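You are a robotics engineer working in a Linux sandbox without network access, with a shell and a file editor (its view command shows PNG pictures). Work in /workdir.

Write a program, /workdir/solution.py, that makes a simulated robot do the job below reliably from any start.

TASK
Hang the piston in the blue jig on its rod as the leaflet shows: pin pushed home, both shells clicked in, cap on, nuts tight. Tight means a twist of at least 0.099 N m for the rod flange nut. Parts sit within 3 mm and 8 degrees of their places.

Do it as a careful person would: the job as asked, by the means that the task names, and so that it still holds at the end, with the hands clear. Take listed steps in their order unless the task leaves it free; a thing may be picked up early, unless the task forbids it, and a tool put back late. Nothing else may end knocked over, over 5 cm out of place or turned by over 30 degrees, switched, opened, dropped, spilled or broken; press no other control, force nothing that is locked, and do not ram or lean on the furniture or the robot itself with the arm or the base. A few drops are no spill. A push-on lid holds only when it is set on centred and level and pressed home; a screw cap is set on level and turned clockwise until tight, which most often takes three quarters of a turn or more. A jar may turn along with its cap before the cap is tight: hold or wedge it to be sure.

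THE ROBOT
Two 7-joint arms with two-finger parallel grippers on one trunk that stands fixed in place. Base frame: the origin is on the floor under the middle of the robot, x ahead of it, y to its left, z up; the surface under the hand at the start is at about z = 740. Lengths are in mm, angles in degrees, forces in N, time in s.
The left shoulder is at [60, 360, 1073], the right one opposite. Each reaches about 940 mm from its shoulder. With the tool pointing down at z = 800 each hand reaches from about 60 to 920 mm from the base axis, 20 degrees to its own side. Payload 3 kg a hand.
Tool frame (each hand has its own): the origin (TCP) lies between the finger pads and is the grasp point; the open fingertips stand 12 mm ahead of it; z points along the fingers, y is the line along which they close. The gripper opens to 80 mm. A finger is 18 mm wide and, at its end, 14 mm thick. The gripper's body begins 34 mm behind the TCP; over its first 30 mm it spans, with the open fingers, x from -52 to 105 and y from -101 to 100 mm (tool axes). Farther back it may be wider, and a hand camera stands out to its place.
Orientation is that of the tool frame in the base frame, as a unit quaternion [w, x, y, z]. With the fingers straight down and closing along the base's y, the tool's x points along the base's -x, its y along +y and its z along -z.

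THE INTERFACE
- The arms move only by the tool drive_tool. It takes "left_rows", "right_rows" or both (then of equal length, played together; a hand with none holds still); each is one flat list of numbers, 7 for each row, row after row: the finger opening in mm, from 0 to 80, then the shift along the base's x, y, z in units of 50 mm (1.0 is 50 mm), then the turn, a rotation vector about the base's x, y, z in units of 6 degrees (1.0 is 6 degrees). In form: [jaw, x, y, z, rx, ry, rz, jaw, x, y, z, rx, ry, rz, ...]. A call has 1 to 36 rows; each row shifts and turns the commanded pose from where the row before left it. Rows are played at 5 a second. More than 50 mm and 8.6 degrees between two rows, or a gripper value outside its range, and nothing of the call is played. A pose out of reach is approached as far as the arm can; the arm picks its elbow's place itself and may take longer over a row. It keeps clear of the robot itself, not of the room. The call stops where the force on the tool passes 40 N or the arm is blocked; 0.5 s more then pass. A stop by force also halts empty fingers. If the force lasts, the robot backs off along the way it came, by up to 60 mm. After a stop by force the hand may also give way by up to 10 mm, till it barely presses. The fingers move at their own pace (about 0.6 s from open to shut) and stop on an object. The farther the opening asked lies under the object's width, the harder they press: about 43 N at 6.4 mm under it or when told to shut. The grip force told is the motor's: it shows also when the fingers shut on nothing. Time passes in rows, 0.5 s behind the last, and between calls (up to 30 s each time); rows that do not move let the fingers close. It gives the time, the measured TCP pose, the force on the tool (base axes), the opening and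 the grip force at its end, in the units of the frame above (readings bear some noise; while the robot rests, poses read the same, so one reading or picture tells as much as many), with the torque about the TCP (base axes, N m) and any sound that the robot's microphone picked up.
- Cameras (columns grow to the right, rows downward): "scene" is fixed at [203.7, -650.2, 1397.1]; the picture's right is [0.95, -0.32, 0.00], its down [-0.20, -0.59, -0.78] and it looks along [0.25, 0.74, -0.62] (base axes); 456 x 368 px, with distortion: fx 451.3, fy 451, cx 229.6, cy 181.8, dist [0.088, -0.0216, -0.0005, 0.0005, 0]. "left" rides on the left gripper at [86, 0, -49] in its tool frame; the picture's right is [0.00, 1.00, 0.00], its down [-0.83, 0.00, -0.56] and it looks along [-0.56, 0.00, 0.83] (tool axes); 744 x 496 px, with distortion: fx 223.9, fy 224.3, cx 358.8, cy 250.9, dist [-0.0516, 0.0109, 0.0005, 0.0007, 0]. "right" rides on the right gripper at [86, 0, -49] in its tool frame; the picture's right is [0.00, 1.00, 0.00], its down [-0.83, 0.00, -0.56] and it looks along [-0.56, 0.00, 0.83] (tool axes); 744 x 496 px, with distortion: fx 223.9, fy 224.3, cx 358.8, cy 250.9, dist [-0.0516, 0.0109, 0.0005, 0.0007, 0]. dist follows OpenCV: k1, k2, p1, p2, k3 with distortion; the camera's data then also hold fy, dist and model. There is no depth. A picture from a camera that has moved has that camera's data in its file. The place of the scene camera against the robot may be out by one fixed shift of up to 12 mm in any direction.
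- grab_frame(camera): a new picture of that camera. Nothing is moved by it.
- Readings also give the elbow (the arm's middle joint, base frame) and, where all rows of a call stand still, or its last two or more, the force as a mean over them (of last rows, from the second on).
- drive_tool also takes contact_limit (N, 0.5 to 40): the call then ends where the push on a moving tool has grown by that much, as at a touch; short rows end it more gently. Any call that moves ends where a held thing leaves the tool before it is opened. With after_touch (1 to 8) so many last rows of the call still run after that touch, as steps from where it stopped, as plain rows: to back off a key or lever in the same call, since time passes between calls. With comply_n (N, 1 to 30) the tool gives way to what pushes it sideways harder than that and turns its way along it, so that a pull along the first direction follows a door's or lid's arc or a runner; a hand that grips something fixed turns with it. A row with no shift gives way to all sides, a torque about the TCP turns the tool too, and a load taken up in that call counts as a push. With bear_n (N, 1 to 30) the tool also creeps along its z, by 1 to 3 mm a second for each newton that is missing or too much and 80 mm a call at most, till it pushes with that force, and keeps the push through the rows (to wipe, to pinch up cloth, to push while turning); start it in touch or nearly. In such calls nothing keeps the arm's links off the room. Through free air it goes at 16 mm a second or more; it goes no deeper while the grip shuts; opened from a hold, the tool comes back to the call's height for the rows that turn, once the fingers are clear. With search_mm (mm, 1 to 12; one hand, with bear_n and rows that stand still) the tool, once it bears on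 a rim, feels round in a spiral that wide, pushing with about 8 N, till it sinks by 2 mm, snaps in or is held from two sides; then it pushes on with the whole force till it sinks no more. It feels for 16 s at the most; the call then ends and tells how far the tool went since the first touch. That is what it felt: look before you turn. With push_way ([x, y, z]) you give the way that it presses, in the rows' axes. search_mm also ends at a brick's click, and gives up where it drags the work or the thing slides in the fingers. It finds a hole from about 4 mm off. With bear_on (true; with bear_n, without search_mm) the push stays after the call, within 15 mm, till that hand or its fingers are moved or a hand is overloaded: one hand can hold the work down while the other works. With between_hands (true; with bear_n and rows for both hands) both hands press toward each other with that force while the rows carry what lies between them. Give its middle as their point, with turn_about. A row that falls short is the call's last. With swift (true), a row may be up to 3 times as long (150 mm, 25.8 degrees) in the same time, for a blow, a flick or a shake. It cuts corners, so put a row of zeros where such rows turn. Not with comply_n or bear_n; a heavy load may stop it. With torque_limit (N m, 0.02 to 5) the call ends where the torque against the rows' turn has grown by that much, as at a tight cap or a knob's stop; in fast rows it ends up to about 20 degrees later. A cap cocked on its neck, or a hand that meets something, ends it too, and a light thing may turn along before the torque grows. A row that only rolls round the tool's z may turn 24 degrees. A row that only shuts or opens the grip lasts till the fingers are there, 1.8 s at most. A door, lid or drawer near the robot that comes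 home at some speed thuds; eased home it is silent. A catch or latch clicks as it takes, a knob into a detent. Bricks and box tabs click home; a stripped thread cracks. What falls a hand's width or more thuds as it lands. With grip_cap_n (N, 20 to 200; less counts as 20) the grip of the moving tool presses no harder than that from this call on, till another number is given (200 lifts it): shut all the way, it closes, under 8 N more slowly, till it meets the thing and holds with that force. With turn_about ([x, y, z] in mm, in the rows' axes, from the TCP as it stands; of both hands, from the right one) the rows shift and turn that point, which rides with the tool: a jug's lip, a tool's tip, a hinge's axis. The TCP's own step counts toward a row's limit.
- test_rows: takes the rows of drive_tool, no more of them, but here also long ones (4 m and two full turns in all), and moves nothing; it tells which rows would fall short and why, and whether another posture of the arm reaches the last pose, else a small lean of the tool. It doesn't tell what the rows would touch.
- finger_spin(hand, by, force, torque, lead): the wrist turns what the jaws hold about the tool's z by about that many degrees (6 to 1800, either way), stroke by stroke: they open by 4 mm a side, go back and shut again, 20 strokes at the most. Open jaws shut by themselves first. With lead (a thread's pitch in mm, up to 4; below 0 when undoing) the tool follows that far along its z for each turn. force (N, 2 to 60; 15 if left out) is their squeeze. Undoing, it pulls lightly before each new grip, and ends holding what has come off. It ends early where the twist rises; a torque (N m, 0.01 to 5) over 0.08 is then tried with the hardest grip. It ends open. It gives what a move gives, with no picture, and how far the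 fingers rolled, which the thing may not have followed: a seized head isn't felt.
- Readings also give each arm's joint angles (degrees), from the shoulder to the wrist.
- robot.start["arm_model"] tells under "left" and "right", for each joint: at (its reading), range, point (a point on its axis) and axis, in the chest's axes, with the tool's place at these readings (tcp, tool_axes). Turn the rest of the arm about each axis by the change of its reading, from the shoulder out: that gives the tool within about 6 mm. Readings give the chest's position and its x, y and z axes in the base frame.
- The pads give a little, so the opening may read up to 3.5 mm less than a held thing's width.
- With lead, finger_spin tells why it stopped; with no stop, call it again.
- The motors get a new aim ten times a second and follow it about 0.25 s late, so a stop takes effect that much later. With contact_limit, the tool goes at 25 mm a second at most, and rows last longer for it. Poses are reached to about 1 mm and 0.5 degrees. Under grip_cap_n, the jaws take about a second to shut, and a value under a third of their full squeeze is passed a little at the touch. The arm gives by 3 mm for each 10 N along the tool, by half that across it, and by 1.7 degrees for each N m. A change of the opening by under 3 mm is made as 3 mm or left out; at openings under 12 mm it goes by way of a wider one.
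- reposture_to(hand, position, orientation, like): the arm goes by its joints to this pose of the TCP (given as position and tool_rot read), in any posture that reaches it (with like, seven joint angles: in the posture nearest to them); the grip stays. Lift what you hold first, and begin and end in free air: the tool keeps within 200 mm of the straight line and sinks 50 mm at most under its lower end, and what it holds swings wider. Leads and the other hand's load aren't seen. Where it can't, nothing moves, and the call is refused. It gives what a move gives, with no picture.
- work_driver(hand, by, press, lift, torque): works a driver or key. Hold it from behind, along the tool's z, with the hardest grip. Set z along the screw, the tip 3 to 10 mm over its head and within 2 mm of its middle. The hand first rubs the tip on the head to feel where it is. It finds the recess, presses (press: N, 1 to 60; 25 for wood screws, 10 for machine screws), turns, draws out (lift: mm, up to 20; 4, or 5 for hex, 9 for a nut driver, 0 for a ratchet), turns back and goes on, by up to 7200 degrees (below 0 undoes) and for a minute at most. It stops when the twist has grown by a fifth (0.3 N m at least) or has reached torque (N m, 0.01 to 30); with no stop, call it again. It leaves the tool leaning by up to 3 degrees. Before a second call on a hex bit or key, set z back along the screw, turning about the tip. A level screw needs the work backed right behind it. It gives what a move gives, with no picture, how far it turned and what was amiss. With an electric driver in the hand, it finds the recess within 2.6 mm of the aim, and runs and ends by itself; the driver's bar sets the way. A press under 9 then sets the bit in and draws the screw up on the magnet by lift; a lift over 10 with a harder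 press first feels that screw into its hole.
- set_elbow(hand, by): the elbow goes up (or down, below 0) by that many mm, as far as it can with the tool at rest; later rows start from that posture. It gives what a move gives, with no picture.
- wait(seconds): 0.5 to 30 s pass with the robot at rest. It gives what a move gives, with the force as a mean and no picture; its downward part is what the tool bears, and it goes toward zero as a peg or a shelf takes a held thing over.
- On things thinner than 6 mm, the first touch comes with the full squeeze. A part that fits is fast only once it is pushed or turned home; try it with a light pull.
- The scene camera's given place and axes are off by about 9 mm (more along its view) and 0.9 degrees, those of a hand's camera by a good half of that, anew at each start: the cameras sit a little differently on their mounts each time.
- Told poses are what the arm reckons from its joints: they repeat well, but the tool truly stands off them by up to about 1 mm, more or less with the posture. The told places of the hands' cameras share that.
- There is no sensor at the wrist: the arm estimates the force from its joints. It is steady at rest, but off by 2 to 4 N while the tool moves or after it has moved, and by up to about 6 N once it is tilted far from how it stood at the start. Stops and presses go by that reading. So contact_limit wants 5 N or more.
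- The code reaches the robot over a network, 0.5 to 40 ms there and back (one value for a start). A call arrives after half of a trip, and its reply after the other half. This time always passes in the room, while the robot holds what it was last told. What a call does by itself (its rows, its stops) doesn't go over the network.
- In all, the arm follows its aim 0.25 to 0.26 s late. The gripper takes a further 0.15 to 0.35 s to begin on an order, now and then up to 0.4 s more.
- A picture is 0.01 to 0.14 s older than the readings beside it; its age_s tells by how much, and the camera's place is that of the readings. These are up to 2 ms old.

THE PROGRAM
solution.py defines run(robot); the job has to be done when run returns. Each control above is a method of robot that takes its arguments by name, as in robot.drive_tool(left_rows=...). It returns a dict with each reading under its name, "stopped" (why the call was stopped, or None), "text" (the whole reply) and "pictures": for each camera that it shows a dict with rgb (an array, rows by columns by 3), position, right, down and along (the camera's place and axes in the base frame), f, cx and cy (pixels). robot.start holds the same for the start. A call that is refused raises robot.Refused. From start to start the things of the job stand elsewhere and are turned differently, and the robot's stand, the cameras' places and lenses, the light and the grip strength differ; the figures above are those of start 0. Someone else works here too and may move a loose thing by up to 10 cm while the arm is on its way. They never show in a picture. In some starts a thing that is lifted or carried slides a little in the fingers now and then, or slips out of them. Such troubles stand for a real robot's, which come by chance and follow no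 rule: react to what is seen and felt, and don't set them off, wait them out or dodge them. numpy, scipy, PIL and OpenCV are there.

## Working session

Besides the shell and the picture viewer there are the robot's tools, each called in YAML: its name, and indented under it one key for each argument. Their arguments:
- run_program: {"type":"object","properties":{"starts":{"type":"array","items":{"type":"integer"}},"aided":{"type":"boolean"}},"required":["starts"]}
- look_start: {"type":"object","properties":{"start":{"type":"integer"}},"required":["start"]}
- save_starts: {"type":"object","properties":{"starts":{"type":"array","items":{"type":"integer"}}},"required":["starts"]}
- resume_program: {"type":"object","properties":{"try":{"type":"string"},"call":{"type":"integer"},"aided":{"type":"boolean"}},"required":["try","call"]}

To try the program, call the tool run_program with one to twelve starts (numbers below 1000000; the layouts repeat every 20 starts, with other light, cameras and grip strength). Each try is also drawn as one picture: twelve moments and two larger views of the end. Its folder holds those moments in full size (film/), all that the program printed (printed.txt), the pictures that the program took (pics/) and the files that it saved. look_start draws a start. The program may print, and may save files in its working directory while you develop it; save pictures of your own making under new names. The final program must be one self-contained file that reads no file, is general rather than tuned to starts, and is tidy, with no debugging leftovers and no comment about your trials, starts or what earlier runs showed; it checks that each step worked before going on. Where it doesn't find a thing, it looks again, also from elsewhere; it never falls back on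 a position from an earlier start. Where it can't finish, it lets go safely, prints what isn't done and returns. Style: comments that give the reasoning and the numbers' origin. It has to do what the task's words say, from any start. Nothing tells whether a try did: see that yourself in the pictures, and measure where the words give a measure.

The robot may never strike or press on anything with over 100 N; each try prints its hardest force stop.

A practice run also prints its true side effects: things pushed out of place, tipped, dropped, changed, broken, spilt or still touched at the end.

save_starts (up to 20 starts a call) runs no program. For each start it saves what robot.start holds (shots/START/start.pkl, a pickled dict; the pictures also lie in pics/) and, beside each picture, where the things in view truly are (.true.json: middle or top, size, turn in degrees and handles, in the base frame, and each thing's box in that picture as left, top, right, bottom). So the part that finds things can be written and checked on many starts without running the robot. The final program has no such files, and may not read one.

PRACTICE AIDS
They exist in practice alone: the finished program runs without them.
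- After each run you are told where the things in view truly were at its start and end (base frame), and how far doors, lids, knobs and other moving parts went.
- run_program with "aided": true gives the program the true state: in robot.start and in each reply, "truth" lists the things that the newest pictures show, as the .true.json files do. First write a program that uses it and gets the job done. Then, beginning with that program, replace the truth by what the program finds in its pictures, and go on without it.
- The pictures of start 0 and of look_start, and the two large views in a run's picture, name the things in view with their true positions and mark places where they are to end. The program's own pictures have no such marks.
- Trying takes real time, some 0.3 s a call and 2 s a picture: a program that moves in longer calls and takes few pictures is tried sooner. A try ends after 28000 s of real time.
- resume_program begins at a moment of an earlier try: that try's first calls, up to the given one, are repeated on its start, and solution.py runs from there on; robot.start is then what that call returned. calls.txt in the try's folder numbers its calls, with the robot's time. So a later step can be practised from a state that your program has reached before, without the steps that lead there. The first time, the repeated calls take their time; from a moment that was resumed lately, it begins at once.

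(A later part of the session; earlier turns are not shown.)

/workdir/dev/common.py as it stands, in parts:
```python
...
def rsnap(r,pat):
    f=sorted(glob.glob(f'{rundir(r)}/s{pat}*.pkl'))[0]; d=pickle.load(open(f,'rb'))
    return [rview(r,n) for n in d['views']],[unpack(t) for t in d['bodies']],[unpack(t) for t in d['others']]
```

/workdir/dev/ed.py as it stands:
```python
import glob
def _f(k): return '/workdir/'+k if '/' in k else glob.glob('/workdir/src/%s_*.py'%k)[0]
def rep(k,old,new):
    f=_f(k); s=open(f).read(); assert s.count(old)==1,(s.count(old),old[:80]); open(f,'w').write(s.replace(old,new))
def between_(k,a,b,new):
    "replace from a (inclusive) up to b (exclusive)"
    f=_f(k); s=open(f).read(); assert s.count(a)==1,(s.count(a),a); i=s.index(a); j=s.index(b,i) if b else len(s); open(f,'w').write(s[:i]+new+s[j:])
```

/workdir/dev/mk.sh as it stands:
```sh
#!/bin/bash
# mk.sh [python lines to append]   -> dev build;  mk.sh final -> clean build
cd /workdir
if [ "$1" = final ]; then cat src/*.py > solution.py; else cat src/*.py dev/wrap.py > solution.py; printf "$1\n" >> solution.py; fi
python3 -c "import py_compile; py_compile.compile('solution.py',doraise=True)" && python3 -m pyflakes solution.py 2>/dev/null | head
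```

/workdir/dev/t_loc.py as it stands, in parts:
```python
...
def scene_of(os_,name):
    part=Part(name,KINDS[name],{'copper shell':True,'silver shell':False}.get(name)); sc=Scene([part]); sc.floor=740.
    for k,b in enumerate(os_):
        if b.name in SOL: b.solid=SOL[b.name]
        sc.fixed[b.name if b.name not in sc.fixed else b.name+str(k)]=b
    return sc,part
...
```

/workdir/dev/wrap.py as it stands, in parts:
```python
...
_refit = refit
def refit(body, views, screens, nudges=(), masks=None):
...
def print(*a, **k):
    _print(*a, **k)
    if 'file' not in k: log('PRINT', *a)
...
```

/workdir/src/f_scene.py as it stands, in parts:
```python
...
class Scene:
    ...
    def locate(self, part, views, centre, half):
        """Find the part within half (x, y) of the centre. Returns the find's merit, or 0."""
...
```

```bash
cd /workdir; cat dev/wrap.py; cat dev/t_loc.py | head -40
```

```text
# ======== dev logging (not part of the final program) ========
import pickle, time, functools, traceback
np.set_printoptions(suppress=True, precision=1, linewidth=200)
_LOG = open('log.txt', 'w'); _S = {'call': 0, 'truth': {}, 'depth': 0, 'n': 0, 't': 0}
def log(*a): print(' ' * _S['depth'] + ' '.join(str(x) for x in a), file=_LOG, flush=True)
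def _p(T): return '%s' % T[:3, 3].round(1).tolist()
def _tilt(T): return 'tilt %.0f yaw %.0f' % (angle(T[:3, 2], (0, 0, -1)), np.degrees(np.arctan2(-T[1, 0], -T[0, 0])))
_NAMES = {'rod': 'connecting rod', 'cap': 'rod cap', 'pin': 'wrist pin', 'copper shell': 'copper bearing shell', 'silver shell': 'silver bearing shell', 'first nut': 'nut', 'second nut': 'nut', 'piston': 'piston'}
def _true(name, p):
    c = [t for t in _S['truth'] if t['name'].endswith(_NAMES[name])]
    if not c: return ''
    t = min(c, key=lambda t: norm(np.array(t['centre']) - p))
    return 'TRUE-est %s tilt %s yaw %s' % ((np.array(t['centre']) - p).round(1).tolist(), t['tilt'], t['yaw'])
def _mid(b): return (b.solid.skin.min(0) + b.solid.skin.max(0)) / 2
def _wrap(cls, name, after=None, before=None):
    f = getattr(cls, name)
    @functools.wraps(f)
    def g(*a, **k):
        if before: log(before(*a, **k))
        _S['depth'] += bool(before); t = time.process_time()
        try: r = f(*a, **k)
        finally: _S['depth'] -= bool(before)
        if after:
            x = after(r, *a, **k); dt = time.process_time() - t
            if x: log(x, '(cpu %.0fs)' % dt if dt > 2 else '')
        return r
    setattr(cls, name, g)
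_call = Arm.call
def _call2(self, control, **k):
    _S['call'] += 1; err = ''
    try: err = x = _call(self, control, **k); err = x * x.startswith('refused'); return x
    except Setback as e: err = 'SETBACK ' + str(e); raise
    finally:
        r = self.readings; h = self.side
        opt = {a: b for a, b in k.items() if not a.endswith('_rows') and a not in ('hand', 'position', 'orientation', 'like', 'push_way')}
        extra = {a: (r[a] if a == 'fingers rolled' else r.pop(a)) for a in list(r) if not a.startswith(('left', 'right', 'chest', 'text', 'pictures', 'stopped', 'truth', 'time', 'stops so', 'arm_model'))}
        log('#%d t%.0f %s %s%s' % (_S['call'], r['time'], h[0], control[:5], opt or ''), _p(self.tool), 'w', self.width, 'F', r[h + '_wrist_force'], 'J', self.joints.round().astype(int).tolist(),
            ('like %s' % np.round(k['like']).astype(int).tolist()) if 'like' in k and np.abs(self.joints - k['like']).max() > 5 else '', (r['stopped'] or '')[:(50 if 'as much as' in (r['stopped'] or '') else 300)], extra or '', err)
Arm.call = _call2
class _Robot:
    def __init__(s, r): s.r = r; s.start = r.start; s.Refused = r.Refused
    def __getattr__(s, n): return getattr(s.r, n)
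    def grab_frame(s, **k):
        x = s.r.grab_frame(**k); _S['call'] += 1; _S['truth'] = x.get('truth', []); _S['pic'] = x['pictures'][k['camera']]; return x
_look = Arm.look
def _look2(self):
    v = _look(self); _S['n'] += 1; v.n = _S['n']
    cv2.imwrite('v%03d.jpg' % v.n, _S['pic']['rgb'][:, :, ::-1], [1, 98, cv2.IMWRITE_JPEG_SAMPLING_FACTOR, cv2.IMWRITE_JPEG_SAMPLING_FACTOR_444])
    pickle.dump(dict(pic={k: x for k, x in _S['pic'].items() if k != 'rgb'}, tool=v.tool, opening=v.opening, mount=self.mount.T, side=self.side, truth=_S['truth']), open('v%03d.pkl' % v.n, 'wb'))
    log('view', v.n); return v
Arm.look = _look2
def _dump(tag, views, bodies, scene):
    names = {id(b): n for n, b in scene.fixed.items()}; names.update({id(p.body): p.name for p in scene.loose})
    def pack(b): return (names.get(id(b), '?'), b.T, b.held, [(p.axis, p.lo, p.hi, p.loops, p.drawn, p.floor) for p in b.solid.prisms], b.solid.lines, b.prior, b.frame, b.pivot)
    pickle.dump(dict(views=[v.n for v in views], bodies=[pack(b) for b in bodies if b], others=[pack(b) for b in scene.bodies(*bodies)]), open('s%03d_%s.pkl' % (views[-1].n, tag.replace(' ', '_')), 'wb'))
def _located(r, self, part, views, centre, half):
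    _dump('loc_' + part.name, views, [part.body], self)
    if not r: return 'locate %s half %s: NONE %s' % (part.name, half, _true(part.name, np.array(centre)))
    b = part.body; m = apply(b.T, _mid(b))
    return 'locate %s half %s: %s up %s score %.2f %s %s' % (part.name, half, m.round(1).tolist(), b.T[2, :3].round(2).tolist(), b.score, 'LEAN' * bool(b.prior[2] == 5), _true(part.name, m))
_wrap(Scene, 'locate', _located)
_wrap(Scene, 'calibrate', lambda r, s, v: 'calibrate %s jig %s piston %s %.2f %.2f mounts %s' % (r, _p(s.fixed['jig'].T), _p(s.fixed['piston'].T), s.fixed['jig'].score, s.fixed['piston'].score, [x.mount.offset() for x in (v[0], v[-1])]))
_wrap(Scene, 'find_fixtures', lambda r, s, v: 'fixtures %s' % [(n, _p(b.T), round(b.score, 2)) for n, b in s.fixed.items() if n in ('leaflet', 'tray', 'board')])
_refit = refit
def refit(body, views, screens, nudges=(), masks=None):
    b = _refit(body, views, screens, nudges, masks)
    if masks: return b
    if b.held and len(nudges): log('slid? %.2f' % b.score, (apply(b.T, b.pivot) - apply(body.T, body.pivot)).round(1).tolist(), turn_of(b.T @ inv(body.T))[1].round()); return b
    d = inv(body.T) @ b.T
    T = b.placed(views[-1]); nm = {id(PISTON): 'piston', id(ROD): 'rod', id(CAP): 'cap', id(PIN): 'pin', id(NUT): 'first nut'}.get(id(b.solid), 'rod' if len(b.solid.prisms) > 7 else 'cap' if len(b.solid.prisms) == 2 else 'copper shell')
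    mid = {'rod': (0, 0, 68.5), 'piston': (0, 0, -4)}.get(nm, _mid(b)); m = apply(T, mid)
    if nm == 'copper shell': nm = min(('copper shell', 'silver shell'), key=lambda n: min([norm(np.array(t['centre']) - m) for t in _S['truth'] if t['name'].endswith(_NAMES[n])] + [999]))
    log('refit', nm, 'held' * b.held, 'score %.2f' % b.score, 'moved', (apply(b.T, b.pivot) - apply(body.T, body.pivot)).round(1).tolist(), turn_of(b.T @ inv(body.T)).round(1).tolist(), 'at', m.round(1).tolist(), _true(nm, m))
    _dump('refit_' + nm + '_held' * b.held, views, [b, body], _S['scene']); return b
for _n in ('survey', 'look_around'): _wrap(Hands, _n, before=lambda *a, n=_n: n.upper())
_wrap(Hands, 'pick', before=lambda s, p, o: 'PICK %s %s grip %d open %.0f cost %.1f %s %s' % (p.name, o.arm.side, o.index // len(p.kind.twins), o.opened, o.cost, _p(o.tool), _tilt(o.tool)))
_wrap(Hands, 'approach', before=lambda s, p, r: 'APPROACH %s to_go %s' % (p.name, r.to_go))
_wrap(Hands, 'drag', before=lambda s, p, r: 'DRAG %s' % p.name)
_wrap(Hands, 'put_down', before=lambda s, a: 'PUT DOWN %s' % a.part.name)
_wrap(Hands, 'plan_drop', lambda r, *a: 'drop cost %.1f at %s tool %s up %s' % (r[0].cost, _p(r[1]), _tilt(r[0].tool), r[2].T[2, :3].round(2).tolist()))
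_wrap(Hands, 'choose', lambda r, s, p, *a: 'CHOSE to %s: %s #%d cost %.1f %s %s' % (p, r.arm.side, r.index, r.cost, _p(r.tool), _tilt(r.tool)))
_wrap(Hands, 'hop', lambda r, s, a, g, q: None if r else 'HOP FAILED to %s %s' % (_p(g), _tilt(g)))
for _n in ('look_over', 'make_room', 'fit_rod', 'fit_pin', 'fit_copper', 'fit_silver', 'fit_cap', 'fit_nut', 'square_up', 'stand_back', 'line_up'): _wrap(Job, _n, before=lambda *a, n=_n: '=== ' + n)
_print = print
def print(*a, **k):
    _print(*a, **k)
    if 'file' not in k: log('PRINT', *a)
def run(robot):
    r = _Robot(robot)
    if RESUME:
        R = pickle.loads(bytes.fromhex(RESUME)); r.start = dict(robot.start, arm_model=R['arm_model']); r.start.update(R['chest'])
        r.start['pictures'] = {s: robot.grab_frame(camera=s)['pictures'][s] for s in ('left', 'right')}
    job = Job(r); _S['scene'] = sc = job.scene; t = time.process_time()
    if RESUME:
        sc.floor = 740.; parts = {p.name: p for p in sc.loose}; sc.loose = [parts[n] for n in R['loose']]
        for name, T, held, prisms, lines, prior, frame, pivot in R['bodies']:
            b = Body(Solid(*[Prism(a, lo, hi, *map(np.array, loops), drawn=dr, floor=fl) for a, lo, hi, loops, dr, fl in prisms], lines=lines), np.array(T), prior, np.array(frame), pivot); b.score = 0.5
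            if name in R['loose']:
                if name == 'cap' and len(prisms) > 1: parts[name].solid = b.solid
                b.solid = parts[name].solid; parts[name].body = b
            else:
                b.solid = {'jig': JIG, 'piston': PISTON, 'board': BOARD, 'tray': TRAY, 'leaflet': LEAFLET, 'neighbour': NEIGHBOUR}.get(name, b.solid); sc.fixed[name] = b
        for a in job.hands.arms: a.mount.T = np.array(R['mounts'][a.side]); a.jaw = a.width
        for n, p in R['last'].items(): parts[n].last = np.array(p, float); parts[n].body = None
        job.steps = job.steps[R['step']:]
    if STEPS: job.steps = job.steps[:STEPS] + job.steps[-1:]
    try: job.run()
    except Exception: print(traceback.format_exc()[-700:])
    print('calls %d views %d time %.0f cpu %.0f' % (_S['call'], _S['n'], job.hands.arms[0].readings['time'], time.process_time() - t))
STEPS = 0; RESUME = None
# t_loc.py RUNGLOB [name pattern] : re-run locate on the near snapshots
exec(open('/workdir/dev/common.py').read())
import re
NAMES = {'rod': 'connecting rod', 'cap': 'rod cap', 'pin': 'wrist pin', 'copper shell': 'copper bearing shell', 'silver shell': 'silver bearing shell', 'first nut': 'nut', 'second nut': 'nut'}
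KINDS={'rod':ROD_KIND,'cap':CAP_KIND,'pin':PIN_KIND,'copper shell':SHELL_KIND,'silver shell':SHELL_KIND,'first nut':NUT_KIND,'second nut':NUT_KIND}
SOL={'jig':JIG,'piston':PISTON,'board':BOARD,'tray':TRAY,'leaflet':LEAFLET,'neighbour':NEIGHBOUR}
if os.environ.get('X'): exec(os.environ['X'])
def scene_of(os_,name):
    part=Part(name,KINDS[name],{'copper shell':True,'silver shell':False}.get(name)); sc=Scene([part]); sc.floor=740.
    for k,b in enumerate(os_):
        if b.name in SOL: b.solid=SOL[b.name]
        sc.fixed[b.name if b.name not in sc.fixed else b.name+str(k)]=b
    return sc,part
if __name__=='__main__':
  items=[]
  for f in sorted(glob.glob(f'/workdir/runs/{sys.argv[1]}/s*_loc_*.pkl')):
    if len(sys.argv)>2 and not re.search(sys.argv[2],f): continue
    d=pickle.load(open(f,'rb'))
    if len(d['views'])>3: continue
    r=f.split('/')[-2]; tag=f.split('/')[-1][1:-4]; name=tag[8:].replace('_',' ')
    vs,bs,os_=rsnap(r,tag); sc,part=scene_of(os_,name)
    tr=[t for t in vs[-1].truth if t['name'].endswith(NAMES[name])]
    if not tr: continue
    ref=apply(bs[0].T,part.solid.middle) if bs else vs[-1].tool[:3,3]
    t=min(tr,key=lambda t:norm(np.array(t['centre'])-ref)); c=np.array(t['centre']); t0=time.time()
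    ok=sc.locate(part,vs,c+(3,-3,0),(25,25)); mid=(part.solid.skin.min(0)+part.solid.skin.max(0))/2
    old='%s %s'%((c-apply(bs[0].T,mid)).round(1),bs[0].T[2,:3].round(2)) if bs else ''
    print(r,tag,'tilt',t['tilt'],'|',('err %s up %s sc %.2f %s'%((c-apply(part.body.T,mid)).round(1),part.body.T[2,:3].round(2),part.body.score,'LEAN'*bool(part.body.prior[2]==5))) if ok else 'NONE','| old',old,'%.0fs'%(time.time()-t0),flush=True)
    if ok: items.append((vs[-1],[part.body],r[:3]+tag,os_))
  if items: draw(items[:12],cols=min(4,len(items)),size=(400,340))
```

```bash
cd /workdir; python3 - <<'EOF'
exec(open('/workdir/dev/ed.py').read())
rep('dev/wrap.py','''def refit(body, views, screens, nudges=(), masks=None):
    b = _refit(body, views, screens, nudges, masks)''','''def refit(body, views, screens, nudges=(), masks=None, *more):
    b = _refit(body, views, screens, nudges, masks, *more)''')
EOF
dev/mk.sh "TRIES=8"; mkdir -p /tmp/smoke; cd /tmp/smoke; cat > t.py <<'EOF'
__name__='x'; exec(open('/workdir/dev/t_loc.py').read())
src=open('/workdir/dev/wrap.py').read(); exec(src)
r,tag,name='039_start66','041_loc_silver_shell','silver shell'
vs,bs,os_=rsnap(r,tag); sc,part=scene_of(os_,name)
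for k,v in enumerate(vs): v.n=k
_S['scene']=sc; _S['truth']=vs[-1].truth
print(sc.locate(part,vs,np.array([597.,-155,755]),(25,25)))
print(open('log.txt').read())
EOF
python3 t.py
```

```text
0.4184605984996594
locate silver shell half (25, 25): [597.5, -158.4, 755.0] up [0.96, -0.19, -0.19] score 0.50 LEAN TRUE-est [0.5, 0.4, 0.0] tilt 100 yaw -145.0 (cpu 9s)
PRINT 0.4184605984996594
```

run_program:
  starts: [66,86,72,68,69,70,71,73]
  aided: true

```text
start 66: the program ran to its end; ended at 1891 s after 970 calls; force stops 0; side effects: none; picture: runs/041_start66/film.png
truly, at the start (base frame, mm): short connecting rod middle [567.0, 246.0, 751.0], turned -160.0 degrees; short wrist pin middle [618.0, -73.0, 757.0], turned -71.0 degrees; rod cap middle [474.0, 336.0, 754.0], turned 99.0 degrees; copper bearing shell middle [433.0, -2.0, 749.0], turned 155.0 degrees; silver bearing shell middle [597.0, -155.0, 755.0], turned -143.0 degrees; rod flange nut middle [514.0, 70.0, 746.0], turned 9.0 degrees; rod flange nut middle [392.0, -137.0, 746.0], turned 13.0 degrees; shell board middle [631.0, -111.0, 751.0], turned -161.0 degrees; new piston middle [600.0, 100.0, 779.0], turned -180.0 degrees; scrap tray middle [630.0, -330.0, 755.0], turned -90.0 degrees; leaflet middle [848.0, 166.0, 873.0], turned -80.0 degrees
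truly, at the end (base frame, mm): short connecting rod middle [600.0, 100.0, 851.0], turned 1.0 degrees; short wrist pin middle [599.0, 100.0, 783.0], turned 93.0 degrees; rod cap middle [600.0, 100.0, 909.0], turned 1.0 degrees; rod flange nut middle [600.0, 70.0, 929.0], turned -35.0 degrees; rod flange nut middle [599.0, 130.0, 929.0], turned 21.0 degrees; hex key middle [450.0, -735.0, 788.0], turned -90.0 degrees; key block middle [450.0, -735.0, 760.0], turned -90.0 degrees; pump cover middle [450.0, -595.0, 755.0], turned -90.0 degrees; cover screw middle [562.0, -660.0, 766.0], turned -90.0 degrees; cover screw middle [562.0, -730.0, 766.0], turned -90.0 degrees; wear plate middle [450.0, -445.0, 743.0], turned -90.0 degrees; gear block middle [590.0, -695.0, 755.0], turned -90.0 degrees; new gear middle [615.0, -667.0, 783.0], turned -90.0 degrees; new gear middle [615.0, -723.0, 783.0], turned -90.0 degrees
Setback: the rod would not go in
Setback: the silver shell slipped out of the fingers
Setback: the cap slipped out of the fingers
Setback: the second nut slipped out of the fingers
Setback: the second nut is no longer where it was seen
Setback: the second nut was not found
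Setback: the second nut is no longer where it was seen
Done: pin home, both shells clicked in, cap on, both nuts tight.
calls 970 views 195 time 1890 cpu 521

start 86: the program ran to its end; ended at 1036 s after 476 calls; force stops 0; side effects: none; picture: runs/041_start86/film.png
truly, at the start (base frame, mm): short connecting rod middle [567.0, 246.0, 751.0], turned -160.0 degrees; short wrist pin middle [618.0, -73.0, 757.0], turned -71.0 degrees; rod cap middle [474.0, 336.0, 754.0], turned 99.0 degrees; copper bearing shell middle [433.0, -2.0, 749.0], turned 155.0 degrees; silver bearing shell middle [597.0, -155.0, 755.0], turned -143.0 degrees; rod flange nut middle [514.0, 70.0, 746.0], turned 9.0 degrees; rod flange nut middle [392.0, -137.0, 746.0], turned 13.0 degrees; shell board middle [631.0, -111.0, 751.0], turned -161.0 degrees; scrap tray middle [630.0, -330.0, 755.0], turned -90.0 degrees; new piston middle [600.0, 100.0, 779.0], turned -180.0 degrees; wear plate middle [450.0, -445.0, 743.0], turned -90.0 degrees; leaflet middle [848.0, 166.0, 873.0], turned -80.0 degrees
truly, at the end (base frame, mm): short connecting rod middle [600.0, 100.0, 851.0], turned 1.0 degrees; rod cap middle [600.0, 99.0, 909.0], turned 1.0 degrees; rod flange nut middle [600.0, 70.0, 929.0], turned -36.0 degrees; rod flange nut middle [600.0, 130.0, 929.0], turned 84.0 degrees; hex key middle [450.0, -735.0, 788.0], turned -90.0 degrees; key block middle [450.0, -735.0, 760.0], turned -90.0 degrees; pump cover middle [450.0, -595.0, 755.0], turned -90.0 degrees; cover screw middle [562.0, -660.0, 766.0], turned -90.0 degrees; cover screw middle [562.0, -730.0, 766.0], turned -90.0 degrees; wear plate middle [450.0, -445.0, 743.0], turned -90.0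 degrees; gear block middle [590.0, -695.0, 755.0], turned -90.0 degrees; new gear middle [615.0, -667.0, 783.0], turned -90.0 degrees; new gear middle [615.0, -723.0, 783.0], turned -90.0 degrees
Done: pin home, both shells clicked in, cap on, both nuts tight.
calls 476 views 74 time 1036 cpu 252

start 72: the program ran to its end; ended at 1167 s after 537 calls; force stops 0; side effects: none; picture: runs/041_start72/film.png
truly, at the start (base frame, mm): short connecting rod middle [465.0, 39.0, 751.0], turned -172.0 degrees; short wrist pin middle [532.0, -267.0, 757.0], turned -91.0 degrees; rod cap middle [534.0, 141.0, 754.0], turned -3.0 degrees; copper bearing shell middle [488.0, -373.0, 754.0], turned -148.0 degrees; silver bearing shell middle [613.0, -177.0, 749.0], turned 99.0 degrees; rod flange nut middle [739.0, -375.0, 746.0], turned 9.0 degrees; rod flange nut middle [422.0, -90.0, 746.0], turned -164.0 degrees; shell board middle [531.0, -307.0, 751.0], turned 179.0 degrees; new piston middle [600.0, -100.0, 779.0], turned -180.0 degrees; leaflet middle [825.0, -46.0, 873.0], turned -97.0 degrees; scrap tray middle [630.0, -530.0, 755.0], turned -90.0 degrees
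truly, at the end (base frame, mm): short connecting rod middle [600.0, -100.0, 851.0], turned 0.0 degrees; short wrist pin middle [600.0, -100.0, 783.0], turned -91.0 degrees; rod cap middle [600.0, -100.0, 909.0], turned 0.0 degrees; copper bearing shell middle [600.0, -100.0, 884.0], turned -1.0 degrees; silver bearing shell middle [600.0, -100.0, 906.0], turned 0.0 degrees; rod flange nut middle [600.0, -70.0, 929.0], turned -38.0 degrees; rod flange nut middle [600.0, -130.0, 929.0], turned 24.0 degrees; wear plate middle [450.0, -645.0, 743.0], turned -90.0 degrees; pump cover middle [450.0, -795.0, 755.0], turned -90.0 degrees; hex key middle [450.0, -935.0, 788.0], turned -90.0 degrees; key block middle [450.0, -935.0, 760.0], turned -90.0 degrees; cover screw middle [562.0, -860.0, 766.0], turned -90.0 degrees; scrap tray middle [630.0, -530.0, 755.0], turned -90.0 degrees; new gear middle [615.0, -867.0, 783.0], turned -90.0 degrees; cover screw middle [562.0, -930.0, 766.0], turned -90.0 degrees; gear block middle [590.0, -895.0, 755.0], turned -90.0 degrees
Done: pin home, both shells clicked in, cap on, both nuts tight.
calls 537 views 94 time 1167 cpu 370

start 68: the program ran to its end; ended at 1442 s after 719 calls; force stops 0; side effects: none; picture: runs/041_start68/film.png
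truly, at the start (base frame, mm): short connecting rod middle [618.0, 209.0, 751.0], turned -164.0 degrees; short wrist pin middle [693.0, -170.0, 757.0], turned -94.0 degrees; rod cap middle [553.0, 25.0, 754.0], turned 88.0 degrees; copper bearing shell middle [542.0, -203.0, 749.0], turned 170.0 degrees; silver bearing shell middle [527.0, -39.0, 749.0], turned 115.0 degrees; rod flange nut middle [739.0, 40.0, 746.0], turned 95.0 degrees; rod flange nut middle [499.0, -189.0, 746.0], turned 178.0 degrees; shell board middle [690.0, -210.0, 751.0], turned 176.0 degrees; new piston middle [650.0, 0.0, 779.0], turned -180.0 degrees; scrap tray middle [680.0, -430.0, 755.0], turned -90.0 degrees; leaflet middle [953.0, -72.0, 873.0], turned -97.0 degrees
truly, at the end (base frame, mm): short connecting rod middle [649.0, 0.0, 851.0], turned 1.0 degrees; short wrist pin middle [650.0, 0.0, 783.0], turned 89.0 degrees; rod cap middle [649.0, 0.0, 909.0], turned -179.0 degrees; copper bearing shell middle [649.0, 0.0, 884.0], turned 0.0 degrees; silver bearing shell middle [649.0, 0.0, 906.0], turned 1.0 degrees; rod flange nut middle [650.0, -30.0, 929.0], turned 86.0 degrees; rod flange nut middle [649.0, 30.0, 929.0], turned -158.0 degrees; pump cover middle [500.0, -695.0, 755.0], turned -90.0 degrees; hex key middle [500.0, -835.0, 788.0], turned -90.0 degrees; wear plate middle [500.0, -545.0, 743.0], turned -90.0 degrees; key block middle [500.0, -835.0, 760.0], turned -90.0 degrees; cover screw middle [612.0, -760.0, 766.0], turned -90.0 degrees; cover screw middle [612.0, -830.0, 766.0], turned -90.0 degrees; new gear middle [665.0, -767.0, 783.0], turned -90.0 degrees; gear block middle [640.0, -795.0, 755.0], turned -90.0 degrees; new gear middle [665.0,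 -823.0, 783.0], turned -90.0 degrees
Setback: the pin slipped out of the fingers
Setback: the pin is no longer where it was seen
Setback: the pin slipped out of the fingers
Setback: the cap slipped out of the fingers
Setback: the cap slipped out of the fingers
Done: pin home, both shells clicked in, cap on, both nuts tight.
calls 719 views 120 time 1442 cpu 365

start 69: the program ran to its end; ended at 1037 s after 478 calls; force stops 0; side effects: none; picture: runs/041_start69/film.png
truly, at the start (base frame, mm): short connecting rod middle [598.0, 123.0, 751.0], turned 166.0 degrees; short wrist pin middle [617.0, -122.0, 757.0], turned -93.0 degrees; rod cap middle [501.0, -24.0, 754.0], turned 2.0 degrees; copper bearing shell middle [697.0, -161.0, 749.0], turned 159.0 degrees; silver bearing shell middle [446.0, -138.0, 749.0], turned 51.0 degrees; rod flange nut middle [455.0, -1.0, 746.0], turned -5.0 degrees; rod flange nut middle [381.0, -27.0, 746.0], turned -49.0 degrees; shell board middle [615.0, -162.0, 751.0], turned 177.0 degrees; new piston middle [600.0, 0.0, 779.0], turned -180.0 degrees; scrap tray middle [630.0, -430.0, 755.0], turned -90.0 degrees; wear plate middle [450.0, -545.0, 743.0], turned -90.0 degrees
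truly, at the end (base frame, mm): short connecting rod middle [600.0, 0.0, 851.0], turned 0.0 degrees; short wrist pin middle [599.0, 0.0, 783.0], turned 89.0 degrees; rod cap middle [600.0, 0.0, 909.0], turned 0.0 degrees; copper bearing shell middle [600.0, 0.0, 884.0], turned -180.0 degrees; silver bearing shell middle [600.0, 0.0, 906.0], turned 179.0 degrees; rod flange nut middle [600.0, -30.0, 929.0], turned -38.0 degrees; rod flange nut middle [600.0, 30.0, 929.0], turned 22.0 degrees; pump cover middle [450.0, -695.0, 755.0], turned -90.0 degrees; hex key middle [450.0, -835.0, 788.0], turned -90.0 degrees; wear plate middle [450.0, -545.0, 743.0], turned -90.0 degrees; key block middle [450.0, -835.0, 760.0], turned -90.0 degrees; cover screw middle [562.0, -760.0, 766.0], turned -90.0 degrees; cover screw middle [562.0, -830.0, 766.0], turned -90.0 degrees; new gear middle [615.0, -767.0, 783.0], turned -90.0 degrees; gear block middle [590.0, -795.0, 755.0], turned -90.0 degrees; new gear middle [615.0, -823.0, 783.0], turned -90.0 degrees
Done: pin home, both shells clicked in, cap on, both nuts tight.
calls 478 views 73 time 1037 cpu 240

start 70: the program ran to its end; ended at 996 s after 463 calls; force stops 0; side effects: none; picture: runs/041_start70/film.png
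truly, at the start (base frame, mm): short connecting rod middle [726.0, 175.0, 751.0], turned -159.0 degrees; short wrist pin middle [656.0, -70.0, 757.0], turned -79.0 degrees; rod cap middle [521.0, 277.0, 754.0], turned 1.0 degrees; copper bearing shell middle [551.0, 8.0, 749.0], turned 130.0 degrees; silver bearing shell middle [779.0, -77.0, 749.0], turned 17.0 degrees; rod flange nut middle [566.0, 179.0, 746.0], turned 134.0 degrees; rod flange nut middle [673.0, -263.0, 746.0], turned -161.0 degrees; shell board middle [663.0, -110.0, 751.0], turned -169.0 degrees; new piston middle [700.0, 50.0, 779.0], turned -180.0 degrees; scrap tray middle [730.0, -380.0, 755.0], turned -90.0 degrees
truly, at the end (base frame, mm): short connecting rod middle [700.0, 50.0, 851.0], turned 1.0 degrees; short wrist pin middle [701.0, 50.0, 783.0], turned -88.0 degrees; rod cap middle [700.0, 50.0, 909.0], turned -179.0 degrees; copper bearing shell middle [700.0, 50.0, 884.0], turned 0.0 degrees; rod flange nut middle [700.0, 20.0, 929.0], turned -157.0 degrees; rod flange nut middle [700.0, 80.0, 929.0], turned -35.0 degrees; hex key middle [550.0, -785.0, 788.0], turned -90.0 degrees; pump cover middle [550.0, -645.0, 755.0], turned -90.0 degrees; key block middle [550.0, -785.0, 760.0], turned -90.0 degrees; wear plate middle [550.0, -495.0, 743.0], turned -90.0 degrees; cover screw middle [662.0, -710.0, 766.0], turned -90.0 degrees
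Done: pin home, both shells clicked in, cap on, both nuts tight.
calls 463 views 70 time 996 cpu 203

start 71: the program ran to its end; ended at 1145 s after 536 calls; force stops 0; side effects: none; picture: runs/041_start71/film.png
truly, at the start (base frame, mm): short connecting rod middle [517.0, 167.0, 751.0], turned -164.0 degrees; short wrist pin middle [602.0, -152.0, 757.0], turned -95.0 degrees; rod cap middle [541.0, -53.0, 754.0], turned -170.0 degrees; copper bearing shell middle [818.0, -7.0, 749.0], turned -165.0 degrees; silver bearing shell middle [696.0, -149.0, 749.0], turned -61.0 degrees; rod flange nut middle [470.0, -279.0, 746.0], turned -104.0 degrees; rod flange nut middle [494.0, 54.0, 746.0], turned 77.0 degrees; new piston middle [650.0, 0.0, 779.0], turned -180.0 degrees; shell board middle [598.0, -192.0, 751.0], turned 175.0 degrees; scrap tray middle [680.0, -430.0, 755.0], turned -90.0 degrees
truly, at the end (base frame, mm): short connecting rod middle [650.0, 0.0, 851.0], turned 0.0 degrees; short wrist pin middle [650.0, 0.0, 783.0], turned -91.0 degrees; rod cap middle [650.0, 0.0, 909.0], turned 0.0 degrees; copper bearing shell middle [650.0, 0.0, 884.0], turned -180.0 degrees; silver bearing shell middle [650.0, 0.0, 906.0], turned 180.0 degrees; rod flange nut middle [650.0, 30.0, 929.0], turned 140.0 degrees; rod flange nut middle [650.0, -30.0, 929.0], turned 22.0 degrees; pump cover middle [500.0, -695.0, 755.0], turned -90.0 degrees; hex key middle [500.0, -835.0, 788.0], turned -90.0 degrees; wear plate middle [500.0, -545.0, 743.0], turned -90.0 degrees; key block middle [500.0, -835.0, 760.0], turned -90.0 degrees; cover screw middle [612.0, -760.0, 766.0], turned -90.0 degrees; cover screw middle [612.0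, -830.0, 766.0], turned -90.0 degrees; new gear middle [665.0, -767.0, 783.0], turned -90.0 degrees; gear block middle [640.0, -795.0, 755.0], turned -90.0 degrees
Done: pin home, both shells clicked in, cap on, both nuts tight.
calls 536 views 95 time 1145 cpu 272

start 73: the program ran to its end; ended at 1162 s after 583 calls; force stops 0; side effects: none; picture: runs/041_start73/film.png
truly, at the start (base frame, mm): short connecting rod middle [501.0, 130.0, 751.0], turned 180.0 degrees; short wrist pin middle [567.0, -119.0, 757.0], turned -83.0 degrees; rod cap middle [666.0, 239.0, 754.0], turned 19.0 degrees; copper bearing shell middle [667.0, -201.0, 749.0], turned -72.0 degrees; silver bearing shell middle [665.0, -270.0, 749.0], turned 148.0 degrees; rod flange nut middle [691.0, -89.0, 746.0], turned -165.0 degrees; rod flange nut middle [446.0, -26.0, 746.0], turned -39.0 degrees; shell board middle [572.0, -159.0, 751.0], turned -173.0 degrees; new piston middle [600.0, 0.0, 779.0], turned -180.0 degrees; scrap tray middle [630.0, -430.0, 755.0], turned -90.0 degrees; leaflet middle [871.0, -28.0, 873.0], turned -79.0 degrees
truly, at the end (base frame, mm): short connecting rod middle [600.0, 0.0, 851.0], turned 1.0 degrees; short wrist pin middle [599.0, 0.0, 783.0], turned -88.0 degrees; rod cap middle [600.0, 0.0, 909.0], turned 1.0 degrees; copper bearing shell middle [600.0, 0.0, 884.0], turned 0.0 degrees; silver bearing shell middle [600.0, 0.0, 906.0], turned 0.0 degrees; rod flange nut middle [600.0, -30.0, 929.0], turned 141.0 degrees; rod flange nut middle [599.0, 30.0, 929.0], turned -158.0 degrees; pump cover middle [450.0, -695.0, 755.0], turned -90.0 degrees; hex key middle [450.0, -835.0, 788.0], turned -90.0 degrees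; wear plate middle [450.0, -545.0, 743.0], turned -90.0 degrees; key block middle [450.0, -835.0, 760.0], turned -90.0 degrees; cover screw middle [562.0, -760.0, 766.0], turned -90.0 degrees; cover screw middle [562.0, -830.0, 766.0], turned -90.0 degrees; new gear middle [615.0, -767.0, 783.0], turned -90.0 degrees; gear block middle [590.0, -795.0, 755.0], turned -90.0 degrees; new gear middle [615.0, -823.0, 783.0], turned -90.0 degrees
Setback: the rod slipped out of the fingers
Setback: the cap slipped out of the fingers
Setback: the cap slipped out of the fingers
Setback: the second nut slipped out of the fingers
Done: pin home, both shells clicked in, cap on, both nuts tight.
calls 583 views 94 time 1162 cpu 259
```

```bash
cd /workdir; grep -n "locate\|PRINT\|PICK\|===\|refit\|slid" runs/041_start66/log.txt | cut -c1-190 | sed -n '/=== fit_rod/,/=== fit_pin/p'; echo; grep -n "locate\|PRINT\|PICK\|===" runs/041_start66/log.txt | cut -c1-190 | sed -n '/second nut slipped/,$p'
```

```text
52:=== fit_rod
66:  locate rod half (25, 25): [566.1, 246.2, 751.0] up [-1.0, 0.0, 0.0] score 0.62  TRUE-est [0.9, -0.2, 0.0] tilt 90 yaw -160.0 (cpu 3s)
67: PICK rod left grip 2 open 69 cost 18.3 [558.7, 258.9, 755.8] tilt 18 yaw -167
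84: slid? 0.36 [4.1, 0.1, 3.0] -1.0
85: refit rod held score 0.08 moved [0.1, 0.0, -0.0] [0.0, -0.1, 0.1] at [601.1, 98.9, 892.0] TRUE-est [1.9, 0.1, 5.0] tilt 3 yaw 0.0
86: refit rod  score 0.65 moved [0.5, 0.0, 0.0] [0.0, 0.0, -0.1] at [600.4, 99.8, 808.5] TRUE-est [2.6, -0.8, 88.5] tilt 3 yaw 0.0
87: refit piston  score 0.63 moved [0.1, 0.0, -0.0] [-0.0, 0.0, -0.1] at [600.5, 99.8, 779.0] TRUE-est [-0.5, 0.2, -0.0] tilt 0 yaw -180.0
135:PRINT Setback: the rod would not go in
148: slid? 0.42 [2.5, 0.0, -1.5] -3.0
149: refit rod held score 0.16 moved [0.3, -0.1, 0.4] [-0.0, -0.4, -0.1] at [430.2, 189.3, 794.9] TRUE-est [2.8, 2.7, 2.1] tilt 95 yaw -138.0
155:=== fit_rod
174:  locate rod half (25, 25): [431.2, 188.9, 751.0] up [-1.0, -0.0, 0.0] score 0.68  TRUE-est [-0.2, 2.1, 0.0] tilt 90 yaw -134.0 (cpu 4s)
175: PICK rod right grip 2 open 41 cost 11.8 [427.8, 186.1, 755.8] tilt 18 yaw -140
192: slid? 0.63 [1.0, -0.1, -0.1] 0.0
193: refit rod held score 0.63 moved [1.1, -0.1, -0.2] [-0.1, 0.0, 0.2] at [601.3, 98.1, 893.3] TRUE-est [-0.3, 1.9, 2.7] tilt 0 yaw 0.0
194: refit rod  score 0.62 moved [-0.4, -1.5, -0.0] [0.0, -0.0, -0.2] at [599.5, 98.2, 808.5] TRUE-est [1.5, 1.8, 87.5] tilt 0 yaw 0.0
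195: refit piston  score 0.62 moved [0.0, -0.1, -0.0] [0.0, 0.0, 0.0] at [599.5, 98.1, 779.0] TRUE-est [0.5, 1.9, 0.0] tilt 0 yaw -180.0
203: refit rod  score 0.56 moved [-0.6, -1.1, -0.1] [-0.1, 0.1, -0.2] at [598.8, 97.0, 851.4] TRUE-est [1.2, 2.0, -0.4] tilt 0 yaw 0.0
204:=== fit_pin

655:PRINT Setback: the second nut slipped out of the fingers
656:=== fit_nut
671: locate second nut half (150, 150): NONE TRUE-est [12.5, 14.4, -4.0] tilt 90 yaw -1.0 (cpu 5s)
705: locate second nut half (260, 360): [471.6, -21.1, 746.0] up [-0.0, -0.0, 1.0] score 0.36  TRUE-est [-2.6, 1.1, 0.0] tilt 90 yaw -1.0 (cpu 18s)
715: locate second nut half (60, 60): [469.3, -20.9, 746.4] up [0.0, 1.0, -0.0] score 0.37  TRUE-est [-0.3, 0.9, -0.4] tilt 90 yaw -1.0 (cpu 4s)
725: locate second nut half (60, 60): NONE TRUE-est [-145.9, 102.6, -8.0] tilt 90 yaw -1.0 (cpu 3s)
741: locate second nut half (60, 60): [444.7, 236.4, 746.0] up [-0.0, 0.0, 1.0] score 0.36  TRUE-est [24.3, -256.4, -0.0] tilt 90 yaw -1.0 (cpu 5s)
751:  locate second nut half (25, 25): NONE TRUE-est [24.3, -256.4, -0.0] tilt 90 yaw -1.0 (cpu 4s)
752:  locate second nut half (130, 130): NONE TRUE-est [24.3, -256.4, -0.0] tilt 90 yaw -1.0 (cpu 5s)
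753:PRINT Setback: the second nut is no longer where it was seen
754:=== fit_nut
765: locate second nut half (150, 150): NONE TRUE-est [24.3, -256.4, -4.0] tilt 90 yaw -1.0 (cpu 5s)
798: locate second nut half (260, 360): [469.9, -21.0, 746.0] up [-0.0, -0.0, 1.0] score 0.34  TRUE-est [-0.9, 1.0, 0.0] tilt 90 yaw -1.0 (cpu 17s)
808: locate second nut half (60, 60): NONE TRUE-est [-1.8, 1.3, -0.0] tilt 90 yaw -1.0 (cpu 4s)
818: locate second nut half (60, 60): NONE TRUE-est [-145.5, 102.8, -8.0] tilt 90 yaw -1.0 (cpu 4s)
841: locate second nut half (60, 60): NONE TRUE-est [-31.3, -237.0, 0.0] tilt 90 yaw -1.0 (cpu 3s)
842:PRINT Setback: the second nut was not found
843:=== fit_nut
852: locate second nut half (150, 150): [444.8, 236.6, 746.0] up [0.0, -0.0, 1.0] score 0.37  TRUE-est [24.2, -256.6, 0.0] tilt 90 yaw -1.0 (cpu 8s)
885: locate second nut half (260, 360): [469.4, -20.8, 746.0] up [-0.0, -0.0, 1.0] score 0.34  TRUE-est [-0.4, 0.8, 0.0] tilt 90 yaw -1.0 (cpu 16s)
895: locate second nut half (60, 60): [469.0, -20.8, 746.4] up [0.0, 1.0, -0.0] score 0.36  TRUE-est [0.0, 0.8, -0.4] tilt 90 yaw -1.0 (cpu 5s)
905: locate second nut half (60, 60): NONE TRUE-est [-146.0, 102.6, -8.0] tilt 90 yaw -1.0 (cpu 6s)
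921: locate second nut half (60, 60): [444.9, 236.5, 746.0] up [-0.0, 0.0, 1.0] score 0.36  TRUE-est [24.1, -256.5, -0.0] tilt 90 yaw -1.0 (cpu 5s)
931:  locate second nut half (25, 25): NONE TRUE-est [24.1, -256.5, -0.0] tilt 90 yaw -1.0 (cpu 4s)
932:  locate second nut half (130, 130): NONE TRUE-est [24.1, -256.5, -0.0] tilt 90 yaw -1.0 (cpu 6s)
933:PRINT Setback: the second nut is no longer where it was seen
934:=== fit_nut
945: locate second nut half (150, 150): NONE TRUE-est [24.1, -256.5, -4.0] tilt 90 yaw -1.0 (cpu 5s)
978: locate second nut half (260, 360): [469.5, -20.4, 746.0] up [-0.0, -0.0, 1.0] score 0.33  TRUE-est [-0.5, 0.4, 0.0] tilt 90 yaw -1.0 (cpu 17s)
988: locate second nut half (60, 60): [469.4, -20.0, 746.4] up [0.0, 1.0, 0.0] score 0.38  TRUE-est [-0.4, -0.0, -0.4] tilt 90 yaw -1.0 (cpu 4s)
998: locate second nut half (60, 60): NONE TRUE-est [-146.3, 102.8, -8.0] tilt 90 yaw -1.0 (cpu 5s)
1021: locate second nut half (60, 60): NONE TRUE-est [-31.4, -237.0, 0.0] tilt 90 yaw -1.0 (cpu 4s)
1031:  locate second nut half (25, 25): [469.0, -20.3, 746.4] up [0.0, 1.0, 0.0] score 0.32  TRUE-est [0.0, 0.3, -0.4] tilt 90 yaw -1.0 (cpu 4s)
1032: PICK second nut left grip 20 open 31 cost 22.5 [468.4, -21.7, 756.8] tilt 40 yaw -114
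1059:  locate second nut half (25, 25): [452.6, -35.3, 746.0] up [0.0, 0.0, -1.0] score 0.63   (cpu 2s)
1066:  locate second nut half (25, 25): [452.4, -34.8, 746.0] up [-0.0, 0.0, -1.0] score 0.85   
1067: PICK second nut left grip 18 open 31 cost 33.5 [452.0, -36.3, 756.4] tilt 40 yaw -103
1093:  locate second nut half (25, 25): [456.6, -30.0, 746.0] up [0.0, -0.0, 1.0] score 0.40  TRUE-est [-2.6, 4.0, 1.0] tilt 90 yaw 157.0 (cpu 4s)
1102:  locate second nut half (25, 25): [454.2, -26.6, 746.4] up [0.0, 1.0, -0.0] score 0.47  TRUE-est [-0.2, 0.6, 0.6] tilt 90 yaw 157.0 (cpu 5s)
1108:  locate second nut half (25, 25): [454.7, -25.8, 746.4] up [0.0, 1.0, -0.0] score 0.46  TRUE-est [-0.7, -0.2, 0.6] tilt 90 yaw 157.0 
1109: PICK second nut left grip 20 open 31 cost 22.5 [454.1, -27.2, 756.8] tilt 40 yaw -113
1136:  locate second nut half (25, 25): [454.4, -35.4, 746.0] up [0.0, 0.0, 1.0] score 0.58  TRUE-est [-0.4, 0.4, 0.0] tilt 0 yaw 70.0 
1137: PICK second nut left grip 0 open 29 cost 11.5 [454.4, -35.4, 755.2] tilt 0 yaw -81
1167:=== square_up
1183:=== stand_back
1188:PRINT Done: pin home, both shells clicked in, cap on, both nuts tight.
1189:PRINT calls 970 views 195 time 1890 cpu 521
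```

```bash
cd /workdir; ls runs/041_start66/s*second_nut* | head -30; sed -n 705,716p runs/041_start66/log.txt | cut -c1-200; cat dev/snap.py; cat dev/crop.py
```

```text
runs/041_start66/s013_loc_second_nut.pkl
runs/041_start66/s076_loc_second_nut.pkl
runs/041_start66/s079_loc_second_nut.pkl
runs/041_start66/s089_loc_second_nut.pkl
runs/041_start66/s092_loc_second_nut.pkl
runs/041_start66/s095_loc_second_nut.pkl
runs/041_start66/s098_loc_second_nut.pkl
runs/041_start66/s101_loc_second_nut.pkl
runs/041_start66/s104_loc_second_nut.pkl
runs/041_start66/s114_loc_second_nut.pkl
runs/041_start66/s117_loc_second_nut.pkl
runs/041_start66/s120_loc_second_nut.pkl
runs/041_start66/s123_loc_second_nut.pkl
runs/041_start66/s126_loc_second_nut.pkl
runs/041_start66/s136_loc_second_nut.pkl
runs/041_start66/s139_loc_second_nut.pkl
runs/041_start66/s142_loc_second_nut.pkl
runs/041_start66/s145_loc_second_nut.pkl
runs/041_start66/s148_loc_second_nut.pkl
runs/041_start66/s151_loc_second_nut.pkl
runs/041_start66/s161_loc_second_nut.pkl
runs/041_start66/s164_loc_second_nut.pkl
runs/041_start66/s167_loc_second_nut.pkl
runs/041_start66/s170_loc_second_nut.pkl
runs/041_start66/s172_loc_second_nut.pkl
runs/041_start66/s176_loc_second_nut.pkl
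runs/041_start66/s178_loc_second_nut.pkl
runs/041_start66/s181_loc_second_nut.pkl
runs/041_start66/s184_loc_second_nut.pkl
runs/041_start66/s186_loc_second_nut.pkl
 locate second nut half (260, 360): [471.6, -21.1, 746.0] up [-0.0, -0.0, 1.0] score 0.36  TRUE-est [-2.6, 1.1, 0.0] tilt 90 yaw -1.0 (cpu 18s)
 LOOK_AROUND
  #576 t1067 r repos [556.7, -23.4, 913.0] w 80.0 F [-0.7, 0.0, -0.3] J [24, 21, 10, 114, -2, 46, 20]    
  #577 t1069 r repos [460.2, -20.9, 856.1] w 80.0 F [1.1, -0.2, -0.4] J [27, 18, 13, 130, -2, 36, 40]    
  view 90
  #579 t1071 r repos [468.5, -32.0, 856.2] w 80.0 F [0.6, 0.5, 0.2] J [13, 20, 26, 129, -18, 38, -22]    
  view 91
  #581 t1073 r repos [473.4, -39.0, 854.7] w 80.0 F [-0.4, -0.9, -0.2] J [30, 19, 5, 129, 18, 39, 20]    
  #582 t1075 r repos [478.1, -47.6, 853.1] w 80.0 F [0.0, -0.8, -0.2] J [48, 17, -14, 134, 56, 34, 61]    
  view 92
 locate second nut half (60, 60): [469.3, -20.9, 746.4] up [0.0, 1.0, -0.0] score 0.37  TRUE-est [-0.3, 0.9, -0.4] tilt 90 yaw -1.0 (cpu 4s)
 LOOK_AROUND
# snap.py RUN pat [pat..]: overlay of the fitted bodies on the snapshot's views
exec(open('/workdir/dev/common.py').read())
items=[]
for pat in sys.argv[2:]:
    vs,bs,os_=rsnap(sys.argv[1],pat)
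    items+=[(v,bs[:1],f'{pat} v{v.n}',os_) for v in vs[-3:]]
draw(items,cols=min(3,len(items)),size=(520,440))
# crop.py RUN name half_mm views...: enlarged crops round a thing's true place (no overlay)
exec(open('/workdir/dev/common.py').read())
r,name,half=sys.argv[1],sys.argv[2],float(sys.argv[3]); ims=[]; S=int(os.environ.get('S',260)); near=eval(os.environ.get('NEAR','None'))
for n in map(int,sys.argv[4:]):
    v=rview(r,n); raw=cv2.imread(f'{rundir(r)}/v{n:03d}.jpg')
    c=[np.array(t['centre']) for t in v.truth if name in t['name']]
    if near is not None: c=[x for x in c if norm(x-near)<70] or [np.array(near,float)]
    if not c: continue
    c=min(c,key=lambda x:norm(x-v.camera[:3,3])); uv=v.project(c[None])[0]; s=S/2/(half*v.focal[0]/norm(c-v.camera[:3,3]))
    M=np.array([[-s,0,S/2+s*uv[0]],[0,-s,S/2+s*uv[1]]]); im=cv2.warpAffine(raw,M,(S,S),flags=cv2.INTER_CUBIC)
    im=np.clip(im*(200/np.percentile(im,95)),0,255).astype(np.uint8); cv2.putText(im,str(n),(4,14),0,0.5,(0,255,255)); ims.append(im)
cols=min(4,len(ims))
while len(ims)%cols: ims.append(ims[0]*0)
cv2.imwrite('/workdir/dev/v.png',np.vstack([np.hstack(ims[i:i+cols]) for i in range(0,len(ims),cols)]))
```

```bash
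cd /workdir; NEAR="(469,-20,746)" S=330 python3 dev/crop.py 041_start66 nut 22 90 91 92 171 172 180 181 183; grep -n "NUT" src/b_models.py
```

```text
13:CAP_HEIGHT, NUT_HEIGHT, PIN_LENGTH = 28.0, 12.0, 56.0
97:NUT = Solid(Prism(2, 1.5, NUT_HEIGHT, arc(7.4, 30, 330, 6), circle(3.7, n=16)),
99:NUT.skin = Prism(2, 0, NUT_HEIGHT, circle(7.4, n=6)).skin(6)
```

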